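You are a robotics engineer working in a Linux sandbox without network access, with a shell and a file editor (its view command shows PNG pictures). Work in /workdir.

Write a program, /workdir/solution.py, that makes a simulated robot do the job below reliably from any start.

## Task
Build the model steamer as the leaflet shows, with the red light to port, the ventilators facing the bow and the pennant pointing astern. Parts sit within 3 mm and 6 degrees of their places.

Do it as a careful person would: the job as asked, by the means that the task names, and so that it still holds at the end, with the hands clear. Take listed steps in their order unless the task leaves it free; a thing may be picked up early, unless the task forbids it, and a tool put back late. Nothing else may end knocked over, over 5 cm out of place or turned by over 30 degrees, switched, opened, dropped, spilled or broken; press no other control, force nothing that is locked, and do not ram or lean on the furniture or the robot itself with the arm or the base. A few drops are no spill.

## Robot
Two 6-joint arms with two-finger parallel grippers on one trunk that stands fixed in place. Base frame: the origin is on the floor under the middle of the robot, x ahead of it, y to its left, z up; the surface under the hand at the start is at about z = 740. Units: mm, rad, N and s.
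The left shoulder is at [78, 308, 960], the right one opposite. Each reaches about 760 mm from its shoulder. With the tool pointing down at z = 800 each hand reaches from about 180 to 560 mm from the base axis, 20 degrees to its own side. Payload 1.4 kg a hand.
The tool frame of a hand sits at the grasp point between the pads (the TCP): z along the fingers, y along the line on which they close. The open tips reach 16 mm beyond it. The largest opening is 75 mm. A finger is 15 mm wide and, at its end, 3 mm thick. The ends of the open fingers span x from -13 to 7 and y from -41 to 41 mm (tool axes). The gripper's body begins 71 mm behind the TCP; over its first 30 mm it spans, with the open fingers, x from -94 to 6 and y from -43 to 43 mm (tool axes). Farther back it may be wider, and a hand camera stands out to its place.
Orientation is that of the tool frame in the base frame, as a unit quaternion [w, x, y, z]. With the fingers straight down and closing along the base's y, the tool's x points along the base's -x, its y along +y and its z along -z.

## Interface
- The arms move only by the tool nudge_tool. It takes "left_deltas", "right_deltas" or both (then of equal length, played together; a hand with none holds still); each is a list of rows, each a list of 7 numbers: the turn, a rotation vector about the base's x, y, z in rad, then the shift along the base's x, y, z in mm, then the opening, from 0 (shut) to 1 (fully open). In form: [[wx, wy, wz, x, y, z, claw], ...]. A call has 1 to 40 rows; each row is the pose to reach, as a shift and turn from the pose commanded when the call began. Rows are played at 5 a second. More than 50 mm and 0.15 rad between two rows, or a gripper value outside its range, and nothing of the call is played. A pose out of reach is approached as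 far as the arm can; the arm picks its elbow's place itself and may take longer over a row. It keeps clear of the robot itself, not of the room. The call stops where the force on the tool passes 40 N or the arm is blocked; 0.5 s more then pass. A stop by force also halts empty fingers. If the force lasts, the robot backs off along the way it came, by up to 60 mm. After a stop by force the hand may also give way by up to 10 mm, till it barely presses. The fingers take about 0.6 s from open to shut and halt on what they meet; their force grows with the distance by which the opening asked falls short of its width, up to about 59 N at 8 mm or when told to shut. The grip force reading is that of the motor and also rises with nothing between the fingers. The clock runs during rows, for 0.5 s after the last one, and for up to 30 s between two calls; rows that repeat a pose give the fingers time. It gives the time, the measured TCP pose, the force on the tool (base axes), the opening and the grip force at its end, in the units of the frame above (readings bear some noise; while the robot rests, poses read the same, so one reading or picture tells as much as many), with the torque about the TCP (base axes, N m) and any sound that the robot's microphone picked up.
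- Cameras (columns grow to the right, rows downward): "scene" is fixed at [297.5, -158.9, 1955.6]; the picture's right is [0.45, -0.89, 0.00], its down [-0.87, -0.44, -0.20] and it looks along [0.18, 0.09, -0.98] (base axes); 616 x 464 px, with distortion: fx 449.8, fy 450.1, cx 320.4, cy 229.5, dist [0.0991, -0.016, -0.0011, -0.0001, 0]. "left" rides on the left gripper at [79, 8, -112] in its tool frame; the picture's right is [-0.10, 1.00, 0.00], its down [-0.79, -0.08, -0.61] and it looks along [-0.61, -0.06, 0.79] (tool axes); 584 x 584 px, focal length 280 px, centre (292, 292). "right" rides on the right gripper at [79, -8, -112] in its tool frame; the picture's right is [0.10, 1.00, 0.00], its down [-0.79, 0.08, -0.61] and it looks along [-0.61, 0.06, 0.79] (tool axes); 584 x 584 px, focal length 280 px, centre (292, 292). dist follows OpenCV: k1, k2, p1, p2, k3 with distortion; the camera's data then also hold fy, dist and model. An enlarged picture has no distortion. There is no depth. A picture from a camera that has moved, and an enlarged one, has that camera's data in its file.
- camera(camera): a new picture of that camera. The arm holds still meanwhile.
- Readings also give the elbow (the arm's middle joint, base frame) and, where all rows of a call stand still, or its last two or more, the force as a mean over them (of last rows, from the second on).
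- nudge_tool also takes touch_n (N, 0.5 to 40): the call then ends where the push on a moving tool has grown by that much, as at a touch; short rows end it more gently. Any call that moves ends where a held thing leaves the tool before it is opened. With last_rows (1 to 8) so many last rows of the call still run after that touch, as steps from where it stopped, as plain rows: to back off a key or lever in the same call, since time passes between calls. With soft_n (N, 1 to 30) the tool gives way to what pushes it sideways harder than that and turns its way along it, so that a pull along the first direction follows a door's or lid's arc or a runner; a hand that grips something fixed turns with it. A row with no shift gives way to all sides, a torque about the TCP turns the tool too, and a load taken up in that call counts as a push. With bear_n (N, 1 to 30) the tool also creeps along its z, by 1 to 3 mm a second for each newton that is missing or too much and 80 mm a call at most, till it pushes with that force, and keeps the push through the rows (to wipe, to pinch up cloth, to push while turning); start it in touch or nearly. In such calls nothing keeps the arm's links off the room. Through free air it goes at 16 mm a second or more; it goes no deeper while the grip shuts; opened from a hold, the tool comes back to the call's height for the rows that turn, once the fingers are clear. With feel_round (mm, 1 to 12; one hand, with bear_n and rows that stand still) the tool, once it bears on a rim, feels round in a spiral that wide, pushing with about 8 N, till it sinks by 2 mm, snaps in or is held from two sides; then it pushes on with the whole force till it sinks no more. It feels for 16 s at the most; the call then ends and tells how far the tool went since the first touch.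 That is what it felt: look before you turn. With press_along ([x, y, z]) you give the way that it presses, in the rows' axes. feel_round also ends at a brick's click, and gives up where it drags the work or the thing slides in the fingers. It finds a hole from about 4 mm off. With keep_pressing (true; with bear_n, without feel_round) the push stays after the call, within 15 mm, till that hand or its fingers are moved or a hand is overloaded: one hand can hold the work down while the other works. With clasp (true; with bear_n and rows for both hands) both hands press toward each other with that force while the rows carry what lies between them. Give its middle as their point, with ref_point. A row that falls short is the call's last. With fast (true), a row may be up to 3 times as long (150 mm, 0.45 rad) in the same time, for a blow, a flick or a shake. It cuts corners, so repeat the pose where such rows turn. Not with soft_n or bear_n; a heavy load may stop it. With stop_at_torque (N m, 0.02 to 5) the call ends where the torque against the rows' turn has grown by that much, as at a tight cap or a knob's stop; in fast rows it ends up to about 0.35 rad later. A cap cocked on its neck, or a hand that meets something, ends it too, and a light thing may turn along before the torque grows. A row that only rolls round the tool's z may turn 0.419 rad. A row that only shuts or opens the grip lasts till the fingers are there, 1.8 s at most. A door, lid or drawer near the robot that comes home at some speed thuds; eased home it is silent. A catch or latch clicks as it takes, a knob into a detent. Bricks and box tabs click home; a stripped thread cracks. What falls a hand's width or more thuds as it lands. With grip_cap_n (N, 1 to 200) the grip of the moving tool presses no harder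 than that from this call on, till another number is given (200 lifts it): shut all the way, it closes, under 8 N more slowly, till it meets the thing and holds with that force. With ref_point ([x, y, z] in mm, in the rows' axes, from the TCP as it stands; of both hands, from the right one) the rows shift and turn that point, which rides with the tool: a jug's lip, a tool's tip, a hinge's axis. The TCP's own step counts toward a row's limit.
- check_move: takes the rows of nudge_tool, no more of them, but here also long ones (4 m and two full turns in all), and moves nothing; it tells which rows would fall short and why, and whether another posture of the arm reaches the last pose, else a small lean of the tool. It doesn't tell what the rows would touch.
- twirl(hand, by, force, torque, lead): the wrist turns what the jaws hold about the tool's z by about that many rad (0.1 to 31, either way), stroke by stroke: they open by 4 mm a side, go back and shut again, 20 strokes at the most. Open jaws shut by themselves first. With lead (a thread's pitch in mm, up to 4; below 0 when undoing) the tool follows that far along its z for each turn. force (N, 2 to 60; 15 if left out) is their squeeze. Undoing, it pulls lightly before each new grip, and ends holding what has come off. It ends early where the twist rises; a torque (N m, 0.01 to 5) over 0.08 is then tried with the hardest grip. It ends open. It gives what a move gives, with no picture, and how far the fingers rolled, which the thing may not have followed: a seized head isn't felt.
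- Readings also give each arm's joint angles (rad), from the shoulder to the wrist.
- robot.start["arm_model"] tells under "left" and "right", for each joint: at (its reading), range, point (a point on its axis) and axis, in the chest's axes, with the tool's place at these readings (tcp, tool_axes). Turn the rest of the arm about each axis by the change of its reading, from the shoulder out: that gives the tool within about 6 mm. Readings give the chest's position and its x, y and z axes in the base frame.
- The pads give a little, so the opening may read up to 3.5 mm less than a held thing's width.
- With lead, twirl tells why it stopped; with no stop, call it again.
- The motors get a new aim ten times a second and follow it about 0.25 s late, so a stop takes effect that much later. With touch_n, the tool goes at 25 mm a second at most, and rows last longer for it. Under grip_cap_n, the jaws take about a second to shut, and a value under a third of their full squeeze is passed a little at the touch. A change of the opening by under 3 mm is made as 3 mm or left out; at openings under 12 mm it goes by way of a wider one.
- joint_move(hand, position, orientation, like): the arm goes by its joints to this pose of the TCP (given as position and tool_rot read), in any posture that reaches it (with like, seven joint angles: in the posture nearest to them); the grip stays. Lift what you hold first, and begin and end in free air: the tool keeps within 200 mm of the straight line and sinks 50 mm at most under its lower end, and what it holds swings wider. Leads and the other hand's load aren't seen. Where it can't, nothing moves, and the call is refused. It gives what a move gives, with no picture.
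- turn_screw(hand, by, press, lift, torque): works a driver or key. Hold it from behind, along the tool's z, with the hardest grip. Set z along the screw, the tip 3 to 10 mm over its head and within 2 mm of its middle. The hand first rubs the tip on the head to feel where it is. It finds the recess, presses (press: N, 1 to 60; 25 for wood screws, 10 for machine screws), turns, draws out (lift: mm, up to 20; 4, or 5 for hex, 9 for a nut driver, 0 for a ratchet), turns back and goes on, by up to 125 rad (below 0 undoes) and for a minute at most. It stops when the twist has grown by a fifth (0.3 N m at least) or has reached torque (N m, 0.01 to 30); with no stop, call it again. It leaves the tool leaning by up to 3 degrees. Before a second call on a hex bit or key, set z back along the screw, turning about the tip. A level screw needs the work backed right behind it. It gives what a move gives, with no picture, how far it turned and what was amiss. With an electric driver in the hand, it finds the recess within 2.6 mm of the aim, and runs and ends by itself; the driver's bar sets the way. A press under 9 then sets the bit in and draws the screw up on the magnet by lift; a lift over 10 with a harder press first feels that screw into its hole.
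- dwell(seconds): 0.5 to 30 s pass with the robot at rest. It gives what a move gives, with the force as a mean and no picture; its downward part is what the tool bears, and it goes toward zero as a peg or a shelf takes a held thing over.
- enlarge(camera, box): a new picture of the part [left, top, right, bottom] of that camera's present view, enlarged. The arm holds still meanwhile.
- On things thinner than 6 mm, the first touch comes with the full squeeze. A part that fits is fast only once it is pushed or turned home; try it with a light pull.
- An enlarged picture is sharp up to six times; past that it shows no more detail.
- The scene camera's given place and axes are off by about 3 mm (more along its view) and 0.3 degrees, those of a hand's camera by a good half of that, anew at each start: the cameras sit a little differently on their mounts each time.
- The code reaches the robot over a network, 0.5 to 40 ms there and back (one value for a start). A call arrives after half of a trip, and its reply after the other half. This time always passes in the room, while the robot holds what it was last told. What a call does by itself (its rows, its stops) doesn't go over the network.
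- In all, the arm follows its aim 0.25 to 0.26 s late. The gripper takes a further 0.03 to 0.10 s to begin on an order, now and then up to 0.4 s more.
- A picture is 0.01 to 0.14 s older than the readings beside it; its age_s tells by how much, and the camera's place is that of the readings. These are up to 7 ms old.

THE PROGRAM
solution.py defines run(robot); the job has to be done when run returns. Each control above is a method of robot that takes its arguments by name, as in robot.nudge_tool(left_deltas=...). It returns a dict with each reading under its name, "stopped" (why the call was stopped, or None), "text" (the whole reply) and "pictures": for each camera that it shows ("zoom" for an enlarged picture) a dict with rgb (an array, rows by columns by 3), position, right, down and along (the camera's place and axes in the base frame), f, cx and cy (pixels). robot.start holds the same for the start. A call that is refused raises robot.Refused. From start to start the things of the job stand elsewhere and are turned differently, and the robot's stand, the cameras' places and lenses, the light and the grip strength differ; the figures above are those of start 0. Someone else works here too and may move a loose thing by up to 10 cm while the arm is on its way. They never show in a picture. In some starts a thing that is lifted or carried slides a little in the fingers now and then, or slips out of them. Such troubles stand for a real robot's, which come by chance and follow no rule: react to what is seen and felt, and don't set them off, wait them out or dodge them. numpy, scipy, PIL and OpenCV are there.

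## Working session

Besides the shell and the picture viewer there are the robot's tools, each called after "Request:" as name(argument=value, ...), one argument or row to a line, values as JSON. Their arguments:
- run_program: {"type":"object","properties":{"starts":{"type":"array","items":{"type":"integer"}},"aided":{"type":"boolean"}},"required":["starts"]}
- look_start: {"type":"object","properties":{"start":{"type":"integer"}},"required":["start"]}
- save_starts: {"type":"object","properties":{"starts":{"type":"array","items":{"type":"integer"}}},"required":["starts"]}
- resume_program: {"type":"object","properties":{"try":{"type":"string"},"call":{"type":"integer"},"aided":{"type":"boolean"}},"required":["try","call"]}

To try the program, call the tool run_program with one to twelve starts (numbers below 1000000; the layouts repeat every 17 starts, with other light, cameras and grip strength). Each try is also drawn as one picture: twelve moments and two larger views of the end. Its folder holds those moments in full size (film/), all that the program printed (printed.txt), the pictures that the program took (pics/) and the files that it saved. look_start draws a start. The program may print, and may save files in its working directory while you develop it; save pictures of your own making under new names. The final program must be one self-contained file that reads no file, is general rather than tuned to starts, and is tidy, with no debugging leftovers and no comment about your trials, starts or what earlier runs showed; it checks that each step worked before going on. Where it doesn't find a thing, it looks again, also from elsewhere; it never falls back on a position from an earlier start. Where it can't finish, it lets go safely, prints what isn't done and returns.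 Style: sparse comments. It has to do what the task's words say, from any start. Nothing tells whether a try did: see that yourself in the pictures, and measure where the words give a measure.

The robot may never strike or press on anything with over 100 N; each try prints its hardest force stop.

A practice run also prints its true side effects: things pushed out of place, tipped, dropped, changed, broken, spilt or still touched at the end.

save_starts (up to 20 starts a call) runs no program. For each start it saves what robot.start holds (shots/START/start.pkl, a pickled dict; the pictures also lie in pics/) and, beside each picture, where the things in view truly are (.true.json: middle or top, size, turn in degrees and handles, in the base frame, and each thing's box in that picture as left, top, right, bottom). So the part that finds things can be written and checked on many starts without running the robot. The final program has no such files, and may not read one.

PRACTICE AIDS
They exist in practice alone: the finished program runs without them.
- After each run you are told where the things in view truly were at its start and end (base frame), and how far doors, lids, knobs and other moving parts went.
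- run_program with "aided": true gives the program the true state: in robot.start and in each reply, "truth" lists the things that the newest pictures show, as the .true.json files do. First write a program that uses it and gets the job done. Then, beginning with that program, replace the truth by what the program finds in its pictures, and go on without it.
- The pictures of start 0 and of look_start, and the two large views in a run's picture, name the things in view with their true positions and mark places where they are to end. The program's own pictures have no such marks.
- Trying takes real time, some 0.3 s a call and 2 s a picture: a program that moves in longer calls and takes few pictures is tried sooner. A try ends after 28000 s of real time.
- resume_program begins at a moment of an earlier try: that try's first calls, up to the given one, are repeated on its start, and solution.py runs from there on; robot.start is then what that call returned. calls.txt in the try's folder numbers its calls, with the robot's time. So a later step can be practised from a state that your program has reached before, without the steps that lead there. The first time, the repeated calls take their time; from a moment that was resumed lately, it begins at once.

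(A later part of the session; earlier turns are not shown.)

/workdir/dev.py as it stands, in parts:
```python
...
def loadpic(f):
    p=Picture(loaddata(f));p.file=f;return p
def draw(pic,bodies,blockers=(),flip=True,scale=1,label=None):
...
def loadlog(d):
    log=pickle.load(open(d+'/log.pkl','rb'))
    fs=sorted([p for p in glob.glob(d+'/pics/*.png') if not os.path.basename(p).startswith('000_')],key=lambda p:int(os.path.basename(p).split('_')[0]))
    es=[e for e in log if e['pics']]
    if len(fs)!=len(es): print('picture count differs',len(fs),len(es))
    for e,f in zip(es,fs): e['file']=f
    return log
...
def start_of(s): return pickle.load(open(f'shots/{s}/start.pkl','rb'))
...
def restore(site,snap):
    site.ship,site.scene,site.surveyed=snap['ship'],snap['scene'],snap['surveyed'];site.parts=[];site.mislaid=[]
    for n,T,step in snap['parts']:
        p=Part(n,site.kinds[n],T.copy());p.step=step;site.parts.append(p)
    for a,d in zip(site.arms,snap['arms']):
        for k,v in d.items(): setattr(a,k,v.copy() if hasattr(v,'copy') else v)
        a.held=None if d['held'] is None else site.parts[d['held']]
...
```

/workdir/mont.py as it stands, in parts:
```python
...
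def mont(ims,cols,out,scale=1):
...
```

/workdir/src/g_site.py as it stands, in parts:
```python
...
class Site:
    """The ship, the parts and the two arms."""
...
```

```bash
cd /workdir; cat src/j_plan.py
```

```text
# ---------------------------------------------------------------- choosing the hand, the grasp and where to change grasp

BACK = 45.0
HOVER = 22.0


class Station:
    """A pose in which a part can stay, how far it slides into it, and the cost of each arm and grasp there."""

    def __init__(self, T, lead=0.0, toll=0.0, step=None):
        self.T, self.lead, self.toll, self.step = T, lead, toll, step
        self.drop = 0.0 if step is None else np.clip(lead - 5, 0, 8)
        self.after = self
        self.exact, self.cost, self.turn, self.free = False, None, None, None


class Stop:
    """The part's pose at one end of a move, and how wide the hand opens there."""

    def __init__(self, part, station, grasps, arm, g):
        self.station, self.turn, self.free = station, part.kind.same[station.turn[arm, g]], station.free[arm, g]
        self.T, self.cost = station.T @ self.turn, station.cost[arm, g]
        self.opening = np.clip(grasps.width[g] + np.clip(self.free + 1.5, 4, 18), 13, OPEN)


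class Move:
    def __init__(self, site, part, grasps, arm, g, start, goal, cost):
        self.part, self.arm, self.grasp, self.width, self.cost = part, site.arms[arm], grasps.T[g], grasps.width[g], cost
        self.start, self.goal = (Stop(part, station, grasps, arm, g) for station in (start, goal))


def reach_cost(site, arm, Ts, station):
    """How awkward these tool poses are, with the ways to them along the fingers and from above."""
    spare = leeway(arm.solve(Ts))
    ok = spare > 1.5
    near = Ts[ok]
    back, raised = near @ pose((0, 0, -BACK)), arm.solve(pose((0, 0, station.lead + HOVER / 2)) @ near)
    least = np.min([spare[ok], leeway(arm.solve(back)) + 1, leeway(raised) + 1], 0)
    camera = near[:, 2, :3] @ arm.mount[:3, 3]
    from_trunk = site.hand.from_trunk(back)
    cost = np.full(spare.shape, np.inf)
    cost[ok] = np.where((least > 1.5) & (from_trunk > 0), 1 + near[:, 2, 2], np.inf)
    wishes = ((12, least, 6), (80, camera, 60), (30, from_trunk, 25), (66, np.nan_to_num(raised[:, 2]) / DEG, 10 if station.lead > 5 else 24))
    cost[ok] += sum((np.maximum(0, wanted - have) / unit) ** 2 for wanted, have, unit in wishes)
    return cost


def rate(site, part, station, grasps, room=None):
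    """Fills in a station's costs; without the room, only the table or the mat counts as an obstacle."""
    Ts = (station.T @ part.kind.same)[:, None] @ grasps.T
    floor = MAT_TOP - MAT_THICK if room else min(MAT_TOP, apply(station.T, part.shape.points)[:, 2].min())
    widths, free = np.ceil(grasps.width / 2) * 2, np.zeros(Ts.shape[:2])
    for width in np.unique(widths):
        some = Ts[:, widths == width]
        free[:, widths == width] = 3 * ((some[..., 2, :3] @ site.hand.corners(width + 2).T).min(-1) + some[..., 2, 3] + station.drop - floor)
    free[(part.kind.same[:, 2, 2] < 0) & (station.step is not None)] = 0
    costs = np.full((2, *free.shape), np.inf)
    for arm, cost in zip(site.arms, costs):
        cost[free > 1] = reach_cost(site, arm, Ts[free > 1], station)
    for width in np.unique(widths) if room else ():
        for back in (0, 15, BACK):
            wanted = np.isfinite(costs.min(0)) & (widths == width) & (free > 0.4)
            some = pose((0, 0, station.drop)) @ Ts[wanted] @ pose((0, 0, -back))
            free[wanted] = np.minimum(free[wanted], 0.1 * back + room.clearance(some, site.hand.points(width + 2), 3))
    costs += np.where(free > 0.4, (np.maximum(0, 12 - free) / 3.5) ** 2 + 4 * (free < 1), np.inf)
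    for arm, cost in zip(site.arms, costs) if room else ():
        cost[np.isfinite(cost)] += np.where(room.above(arm.limb(arm.solve(Ts[np.isfinite(cost)]))) > 0, 0, np.inf)
    station.cost, station.turn, station.exact = costs.min(1), costs.argmin(1), room is not None
    station.free = free[station.turn, np.arange(len(widths))]


def free_spots(site, kind, room, T, raised):
    """Stations where the part can lie as in the pose T, on the table or raised on the ship: the roomiest, well apart."""
    X, Y = (np.mgrid[-190:191:5.0, -30:1:5.0] if raised else np.mgrid[-480:481:15.0, -270:10:15.0]).reshape(2, -1)
    middle = apply(T, kind.mass_centre) * (1, 1, 0)
    places = apply(site.ship, np.c_[X, Y, 0 * X]) * (1, 1, 0)
    points = thinned(apply(T, kind.rim) * (1, 1, 0), kind.shape.radius / 6) - middle
    core = np.vstack([points * min(1.3, 0.3 + 14 / kind.shape.radius), box(-8, 8, -8, 8, 0, 0)])
    under = room.heights.ravel()[room.cells(places[:, None] + core)]
    places[:, 2] = under.max(1)
    places = places[(np.ptp(under, axis=1) < 0.5) & ((places[:, 2] > MAT_TOP + 1) == raised) & (places[:, 2] < MAT_TOP + 110)]
    if not len(places):
        return []
    spare = room.clearance(np.array([pose(place + UP) for place in places]), points, 100)
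    others = norm(places[:, None] - [p.middle() for p in site.parts], axis=2)
    spare += (spare > 19) * np.minimum(np.sort(others, 1)[:, 1], 90) / 5
    found = []
    for i in np.argsort(-spare):
        if spare[i] > 7 and len(found) < 12 and all(norm(places[i, :2] - other.T[:2, 3]) > 75 for other in found):
            found.append(Station(shifted(T, places[i] - middle), 0, ((38 - spare[i]) / 20) ** 2 + 4 * raised))
    return found


def stopovers(site, part, room, thorough):
    """Places where a part can be set down and taken again."""
    kind, found = part.kind, []
    turns = [pose(R=rz(a * DEG)) for a in range(0, 360, 30)]
    own = turns[:max(1, 12 // len(kind.same))]
    for T, lead, name in site.sockets(part.name) if kind.round or not kind.pegs_apart else []:
        if all(norm((T - other.T)[:2, 3]) > 8 for other in site.lying(part)):
            found += [Station(T @ turn, lead, (name != part.name) + (T[2, 3] > MAT_TOP + 30)) for turn in own]
    for k, rest in enumerate(kind.rests):
        tipping, on_end = kind.tipping(rest), abs(rest[2, 2]) > 0.99
        if (tipping < 10 * DEG and (on_end or not kind.round)) or (k and part.T[2, 2] > 0.75 and not thorough):
            continue
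        for T in [turn @ rest for turn in (own if on_end else turns)]:
            spots = free_spots(site, kind, room, T, False)
            spots += free_spots(site, kind, room, T, True) if thorough and not k else []
            for station in spots:
                station.toll += 3 * bool(k)
                rocks = thorough and tipping > 15 * DEG and (on_end or not kind.round) and station.T[2, 3] < MAT_TOP + 60
                found += [station, *(tipped(site, kind, station, tipping) if rocks else [])]
    return found


def tipped(site, kind, station, tipping):
    """Stations at which the part is let go on its edge, so that it rocks down onto its face."""
    found = []
    radials = [math.atan2(*(station.T[:3, 3] - arm.foot[:3, 3])[1::-1]) for arm in site.arms]
    ways = [a + b for a in radials for b in (0, math.pi)]
    if not kind.round:
        side = min(station.T[:3, :2].T, key=lambda axis: abs(axis[2]))
        ways = [math.atan2(side[1], side[0]) + k * math.pi / 2 for k in range(4)]
    for way in ways:
        move = twist(np.r_[rz(way)[:, 1] * min(0.6 * tipping, 22 * DEG), 0, 0, 0], station.T[:3, 3])
        rise = apply(station.T, kind.shape.points)[:, 2].min() - apply(move @ station.T, kind.shape.points)[:, 2].min()
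        found.append(Station(shifted(move @ station.T, UP * rise), 0, station.toll + 3))
        found[-1].after = station
    return found


def lead_of(site, part):
    """How far a part has to rise to come free."""
    rises = [T[2, 3] + lead - part.T[2, 3] for T, lead, _ in site.sockets(part.name) if norm((T - part.T)[:2, 3]) < 6]
    return max([0, *rises]) + 3


def cheapest(site, part, start, seat, stations, grasps, room, toll):
    """The first leg of the cheapest way from start to seat: where it ends, the arm and grasp, and the whole cost."""
    stations = [seat, *stations]
    after = [stations.index(station.after) for station in stations]
    tolls = np.array([toll + station.toll for station in stations])
    for _ in range(80):
        costs = np.array([station.cost for station in stations])
        value = np.r_[0, np.full(len(stations) - 1, np.inf)]
        for _ in range(4):
            onward = costs + value[:, None, None] + grasps.cost
            value[1:] = ((costs + onward.min(0)).min((1, 2))[after] + tolls)[1:]
        chain, here = [], start
        while here is not seat and len(chain) < 5:
            total = here.cost + onward
            k, *index = np.unravel_index(total.argmin(), total.shape)
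            chain.append((stations[k], index, total.min()))
            here = stations[k].after
        rough = {end for station, _, _ in chain for end in (station, station.after) if not end.exact}
        if np.isinf(chain[0][2]):
            break
        if not rough:
            return chain[0]
        for station in rough:
            rate(site, part, station, grasps, room)
    return None


def departure(site, part, room):
    """The grasps for a part and its present station; for a part in hand, that grasp is the only one there."""
    grasps, start = site.grasps(part), Station(part.T, lead_of(site, part))
    for k, arm in enumerate(site.arms):
        if arm.held is part:
            own = in_hand(arm)
            grasps = Grasps(own + list(zip(grasps.T, grasps.width, grasps.cost)))
            size = (2, len(grasps.cost))
            start.cost, start.turn, start.free = np.full(size, np.inf), np.zeros(size, int), np.zeros(size)
            start.cost[k, :len(own)] = 0
            return grasps, start
    rate(site, part, start, grasps, room)
    return grasps, start


def in_hand(arm):
    """The present grasp, also as if the part could be set down a little askew."""
    G = inv(arm.grip)
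    across = unit(G[:3, 1] * (1, 1, 0))
    most = 3 if arm.held.kind.pegs_apart else 6
    return [(pose(R=rotmat((a * across + b * np.cross(UP, across)) * DEG)) @ G, arm.width + 1, 0.15 * (a * a + b * b))
            for a in range(-most, most + 1, 3) for b in range(-most, most + 1, 3) if a * a + b * b < 1.3 * most ** 2]


def narrowed(grasps, stations):
    """The best grasps for each of these stations and a sample of the others; the stations keep only those."""
    rng = np.random.default_rng(0)
    keep = [rng.permutation(len(grasps.cost))[:150]]
    for row in (row for station in stations for row in station.cost + grasps.cost):
        good = np.argsort(row)[:np.isfinite(row).sum()]
        keep += [good[:15], rng.permutation(good[:400])[:45], rng.permutation(good)[:30]]
    keep = np.unique(np.concatenate(keep))
    for station in stations:
        station.cost, station.turn, station.free = (a[:, keep] for a in (station.cost, station.turn, station.free))
    return grasps.only(keep)


def plan(site, part, step):
    """The first move on the cheapest way of a part to its seat."""
    room, seat = site.room(but=part, step=step), Station(site.seat(step), LEAFLET[step][4], step=step)
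    grasps, start = departure(site, part, room)
    rate(site, part, seat, grasps, room)
    toll, least = 4 + 3 * site.stopovers[part.name], sum((s.cost + grasps.cost).min() for s in (start, seat))
    if np.isinf(least):
        return None
    best = cheapest(site, part, start, seat, [], grasps, room, toll)
    if best is None or best[2] > least + toll + 1:
        grasps = narrowed(grasps, [start, seat])
        for thorough in (False, True):
            stations = stopovers(site, part, room, thorough)
            for station in stations:
                rate(site, part, station, grasps)
            best = cheapest(site, part, start, seat, stations, grasps, room, toll) or best
            if best and best[2] < least + 2 * toll + 6:
                break
    return best and Move(site, part, grasps, *best[1], start, best[0], best[2])


def any_way_up(site, arm, room):
    """Stations at which the held part is let go just above the table, whichever way up it then is."""
    found = []
    for yaw, tilt in itertools.product(range(-60, 61, 30), (0, 25, 50)):
        T = tool((0, 0, 0), yaw * DEG, tilt * DEG)
        T[2, 3] = 2 - apply(T, site.carried(arm, OPEN))[:, 2].min()
        found += free_spots(site, arm.held.kind, room, T @ arm.grip, False)
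    for station in found:
        station.toll += 25
    return found


def plan_aside(site, part, away_from=None):
    """A move of a part to a free spot."""
    room = site.room(but=part)
    grasps, start = departure(site, part, room)
    grasps = narrowed(grasps, [start])
    stations = [station for station in stopovers(site, part, room, part.T[2, 2] < 0.75) if station.T[2, 3] < MAT_TOP + 70
                and (away_from is None or norm(station.T[:3, 3] - away_from) > 110 + part.shape.radius)
                and (part.refusals < 3 or not station.lead)]
    stations += [station for arm in site.arms if arm.held is part for station in any_way_up(site, arm, room)]
    for station in stations:
        rate(site, part, station, grasps)
    for _ in range(60 if stations else 0):
        totals = np.array([start.cost + station.cost + grasps.cost + station.toll for station in stations])
        k, *index = np.unravel_index(totals.argmin(), totals.shape)
        if stations[k].exact and np.isfinite(totals.min()):
            return Move(site, part, grasps, *index, start, stations[k], totals.min())
        rate(site, part, stations[k], grasps, room)
    return None


def revised(site, move):
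    """The move for the part as it really sits in the hand, down to the seat if there is room; None if it is too hard now."""
    part, old, k = move.part, move.goal.station, site.arms.index(move.arm)
    room, grasps, options = site.room(but=part, step=old.step), Grasps(in_hand(move.arm)), []
    for drop in {0.0, old.drop}:
        station = Station(old.T, old.lead, old.toll, old.step)
        station.drop, station.after = drop, old.after
        rate(site, part, station, grasps, room)
        costs = station.cost[k] + grasps.cost
        options.append(Move(site, part, grasps, k, costs.argmin(), station, station, costs.min() + 0.8 * bool(drop)))
    best = min(options, key=lambda option: option.cost)
    best.goal.cost = move.goal.cost
    return best if best.cost < move.goal.cost + 7 else None
```

```bash
cd /workdir; cat src/f_hand.py
```

```text
# ---------------------------------------------------------------- the hand, free space and grasps


class Hand:
    """The gripper's shape in tool axes."""

    def __init__(self):
        rings = [[(x, y, z) for x in (front, back) for y in (0, thick)] for z, front, back, thick in
                 ((16, 6.2, -5.3, 2.8), (1.6, 7.2, -18, 4.7), (-13.4, 8.2, -27.3, 6.7), (-40, 11, -44, 14.4))]
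        blade = [np.array(a + b) for a, b in zip(rings, rings[1:])]
        root = [(x, y, z) for x, z, thick in ((11, -57, 19.5), (-60, -57, 19.5), (-60, -31, 13)) for y in (0, thick)]
        solids = [*blade[:2], np.array(rings[2] + root), box(-92, -58, 0, 24, -60, -41)]
        self.fingers, self.blades = ([Shape([(s * (1, side, 1), 'dark') for s in some], step) for side in (1, -1)]
                                     for some, step in ((solids, 1.2), (blade, 0.5)))
        for shape in self.blades:
            shape.length[(np.abs(shape.along[:, 2]) < 0.05) & (shape.edge[:, 2] < 15)] = 0
        palm = [(box(-94, 6, -43, 43, -101, -57), 'dark'), (rod(31, -200, -101, -44, 0, 12), 'dark')]
        self.palm = Shape(palm, 2.5)
        self.body = Shape([*palm, (box(70, 102, -24, 24, -138, -106), 'dark'), (box(-14, 72, -12, 12, -132, -116), 'dark')], 2.5)
        self.link = Shape([(rod(66, -50, 295, n=10), 'dark')], 40)
        finger = np.vstack([self.fingers[0].points, self.fingers[0].edge, self.fingers[0].skin])
        low = finger[:, 2] > -8
        self.tip = thinned(finger[low], 3.0)
        self.finger = np.vstack([self.tip, thinned(finger[~low], 8.0)])
        self.rest = thinned(np.vstack([self.body.points, self.body.edge, self.body.skin]), 14.0)

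    def points(self, width):
        finger = self.finger + (0, width / 2, 0)
        return np.vstack([finger, finger * (1, -1, 1), self.rest])

    def corners(self, width):
        finger = self.fingers[0].points + (0, width / 2, 0)
        return np.vstack([finger, finger * (1, -1, 1), self.body.points])

    def from_trunk(self, Ts):
        """How far the hand, at each pose, stays ahead of the space that the robot keeps free around itself."""
        return (Ts[:, 0, :3] @ self.body.points.T).min(1) + Ts[:, 0, 3] - 150 + np.maximum(np.abs(Ts[:, 1, 3]) - 420, 0)

    def bodies(self, T, width, margin=0.0):
        fingers = [(f, T @ pose((0, s * width / 2, 0)), margin) for f, s in zip(self.fingers, (1, -1))]
        return [*fingers, (self.palm, T, margin)]

    @staticmethod
    def pad_depth(x, z):
        """How far inside the outline of a finger a point lies."""
        return np.minimum(np.minimum(7.2 - x - 0.07 * z, 16 - z),
                          np.minimum(0.75 * (x + 5.3) - 0.66 * (z - 16), 0.85 * (x + 18) - 0.53 * (z - 1.6)))


class Room:
    """The heights of all that stands on the table, also swollen by several margins."""

    CELL, CORNER, SIZE = 1.5, np.array([60.0, -800.0]), (720, 1066)
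    SWELL = (0, 1, 2, 3, 5, 8, 13)

    def __init__(self, bodies, seated=None):
        """Whatever a seated (shape, pose) slides over is left out."""
        heights = np.full(self.SIZE, MAT_TOP - MAT_THICK, np.float32)
        for shape, T in bodies:
            for points, planes in zip(shape.solids, shape.planes):
                self.add(heights, apply(T, points), planes @ inv(T))
        if seated:
            shape, T = seated
            covered = np.zeros(self.SIZE, np.float32)
            self.add(covered, apply(T, shape.solids[0]), shape.planes[0] @ inv(T))
            heights[covered > 0] = np.minimum(heights[covered > 0], T[2, 3])
        self.heights, self.levels = heights, []
        for more in np.diff((0, *self.SWELL)):
            y, x = np.mgrid[-more:more + 1, -more:more + 1]
            heights = cv2.dilate(heights, (np.hypot(x, y) < more + 0.5).astype(np.uint8))
            self.levels.append(heights.ravel())

    def add(self, heights, points, planes):
        low = np.clip((points[:, :2].min(0) - self.CORNER) / self.CELL - 1, 0, self.SIZE).astype(int)
        high = np.clip((points[:, :2].max(0) - self.CORNER) / self.CELL + 2, 0, self.SIZE).astype(int)
        x, y = (self.CORNER[k] + self.CELL * np.arange(low[k], high[k]) for k in (0, 1))
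        top, bottom = np.full((len(x), len(y)), points[:, 2].max()), -np.inf
        for a, b, c, d in planes:
            z = (0.4 * math.hypot(a, b) - d - a * x[:, None] - b * y) / (c if abs(c) > 1e-4 else 1e-4)
            top, bottom = (np.minimum(top, z), bottom) if c > -1e-4 else (top, np.maximum(bottom, z))
        patch = heights[low[0]:high[0], low[1]:high[1]]
        patch[:] = np.maximum(patch, np.where(top >= bottom, top, 0))

    def cells(self, P):
        i = np.clip((P[..., 0] - self.CORNER[0]) / self.CELL + 0.5, 0, self.SIZE[0] - 1).astype(np.int32)
        j = np.clip((P[..., 1] - self.CORNER[1]) / self.CELL + 0.5, 0, self.SIZE[1] - 1).astype(np.int32)
        return i * self.SIZE[1] + j

    def hit(self, eye, ray, above):
        """Where a ray first comes within a height of what stands below it."""
        P = eye + np.outer(np.arange(40, 1500, 1.5), unit(ray))
        below = P[:, 2] < self.heights.ravel()[self.cells(P)] + above
        return P[below.argmax() if below.any() else -1]

    def above(self, P):
        """For each set of points, their least height above whatever stands near them."""
        return (P[..., 2] - self.levels[-1][self.cells(P)]).min(-1)

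    def clearance(self, Ts, points, steep=1.0):
        """The free margin around points carried at each pose, up to 19.5 mm; room beneath counts steep times."""
        out = np.empty(len(Ts))
        points = points.astype(np.float32)
        for first in range(0, len(Ts), 200):
            T = Ts[first:first + 200].astype(np.float32)
            P = points @ T[:, :3, :3].transpose(0, 2, 1) + T[:, None, :3, 3]
            cells = self.cells(P)
            out[first:first + 200] = np.max([np.minimum(max(n * self.CELL, 0.5), steep * (P[..., 2] - level[cells]).min(1))
                                             for n, level in zip(self.SWELL, self.levels)], 0)
        return out


class Grasps:
    """Ways to pinch a part: the tool's poses in the part's axes, the widths, and a cost for flimsiness."""

    def __init__(self, found):
        self.T, self.width, self.cost = (np.array(column) for column in zip(*found))

    def only(self, chosen):
        return Grasps(zip(self.T[chosen], self.width[chosen], self.cost[chosen]))


def judge_pinch(P, mass_centre, hand, most_skew):
    """The middle, the width and the cost of pinching points P, given in tool axes; None if that is unsound."""
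    depth = hand.pad_depth(P[:, 0], P[:, 2])
    inner, near = P[depth > 0.3], P[depth > -2.2]
    if len(inner) < 10:
        return None
    low, high = inner[:, 1].min(), inner[:, 1].max()
    middle, width = (low + high) / 2, high - low
    beyond = max(low - near[:, 1].min(), near[:, 1].max() - high)
    if beyond > 1.8 or width < 4:
        return None
    one, other = inner[inner[:, 1] < low + 0.5][:, ::2], inner[inner[:, 1] > high - 0.5][:, ::2]
    skew = norm(np.maximum(np.maximum(one.min(0) - other.max(0), other.min(0) - one.max(0)), 0)) / width
    behind = P[P[:, 2] < -36][::3] - (0, middle, 0)
    if skew > most_skew or len(behind) and hand.body.distance(behind, 6.0).min() < 6:
        return None
    patch = norm(one.std(0)) + norm(other.std(0))
    contact = (one.mean(0) + other.mean(0)) / 2
    overhang, margin = norm(contact - mass_centre[::2]), hand.pad_depth(*contact)
    return middle, width, (6 * skew + (3 + overhang / 8) / (1 + patch) + 4 * max(0, 1 - margin / (7 if width < 8 else 4.5)) + beyond
                           + max(0, width - 60) / 6)


def would_spin(P, axis, hand):
    """Whether pinching points P, given in tool axes, turns them about an axis (point, direction)."""
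    P = P[hand.pad_depth(P[:, 0], P[:, 2]) > -2]
    one, other = (np.ptp(apply(twist(np.r_[axis[1] * a * DEG, 0, 0, 0], axis[0]), P)[:, 1]) for a in (12, -12))
    return abs(one - other) > 1


def pinches(kind, hand, turns, anchors, up):
    """For each turn of the hand (with its cost and the skew that it may have): the soundest pinch, and sound ones that keep the hand far off."""
    pad_spots = np.array([(0.5, 0, 12), (-4, 0, 10), (0, 0, 8), (-9, 0, 4), (-1.5, 0, 3), (-4, 0, -2), (2.8, 0, 12), (3, 0, 6),
                          *[(0.5, 0, 13.8)] * (kind.widest < 8)])
    surface = thinned(np.vstack([kind.shape.edge, kind.shape.skin]), max(0.8, kind.shape.radius / 45))
    found = []
    for R, extra, most_skew in turns:
        turned, sound = surface @ R, []
        for anchor in anchors @ R:
            close = turned[(norm((turned - anchor)[:, ::2], axis=1) < 45) | (turned[:, 2] < anchor[2] - 30)]
            for origin in anchor - pad_spots:
                grasp = judge_pinch(close - origin, kind.mass_centre @ R - origin, hand, most_skew)
                if grasp and grasp[1] < kind.widest and not (kind.spins and would_spin(close - origin, (-origin, R[2]), hand)):
                    sound.append((pose(R @ (origin + (0, grasp[0], 0)), R), grasp[1], grasp[2] + extra))
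        likings = [(0, 0, 0), 0.15 * up, 0.8 * up, 3 * up, -0.3 * R[:, 2], -0.5 * up * np.sign(R[:, 2] @ up)] if sound else []
        found += [sound[i] for i in {np.argmin([cost - T[:3, 3] @ liking for T, _, cost in sound]) for liking in likings}]
    return found


def find_grasps(kind, hand):
    """Pinches across the part's sides."""
    pitches = [*range(-168, -100, 12), *range(-96, 97, 6), *range(108, 181, 12)]
    turns = [(rz(turn * DEG) @ rx(lean * DEG) @ ry(math.pi - pitch * DEG), abs(lean) / 4 + (lean / 14) ** 2, 0.3 if lean else 0.1)
             for turn, lean, pitch in itertools.product(kind.pinch_turns, kind.leans, pitches) if not lean or -40 < pitch < 80]
    return pinches(kind, hand, turns, kind.pinch_at, UP)


def rough_grasps(kind, hand, T):
    """Level pinches from all sides of a part that has fallen over; it may turn as the fingers shut."""
    turns = [(T[:3, :3].T @ tool((0, 0, 0), yaw * DEG, pitch * DEG)[:3, :3], 4.0, 0.75)
             for yaw in range(0, 360, 10) for pitch in range(-24, 55, 12)]
    return pinches(kind, hand, turns, np.array([kind.mass_centre, kind.shape.centre + 1.2 * T[2, :3]]), T[2, :3])
```

```bash
cd /workdir; export OMP_NUM_THREADS=1 OPENBLAS_NUM_THREADS=1; cat > t95.py <<'E'
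"pictures of a seat check with the cameras used: t95 RUN AT.."
from dev import *
d='runs/'+sys.argv[1];log=loadlog(d);site=Site(NS(start=start_of(0)));ims=[];es={e['n']:e for e in log if e['call']!='mark'}
for at in map(int,sys.argv[2:]):
    m=next(e for e in log if e['call']=='mark' and e['tag']=='seated' and e['at']==at)
    zs=[es[n] for n in range(at-3,at+1) if es[n]['call']=='enlarge'][-len(m['cams']):];restore(site,zs[0]['snap'])
    for z,C in zip(zs,m['cams']):
        p=loadpic(z['file']);p.T=C
        ims.append(draw(p,[(site.slipway,site.ship),(site.kinds[m['name']].shape,m['T'])]+[(q.shape,q.T) for q in site.parts if q.step is not None and q.name!=m['name']],[(site.belly,site.ship,0)],label=str(z['n'])))
mont(ims,len(ims) if len(ims)<4 else (len(ims)+1)//2,'v/m.png',0.75)
E
python3 t95.py 023_start61 748 794 823
```

```text
(no output)
```

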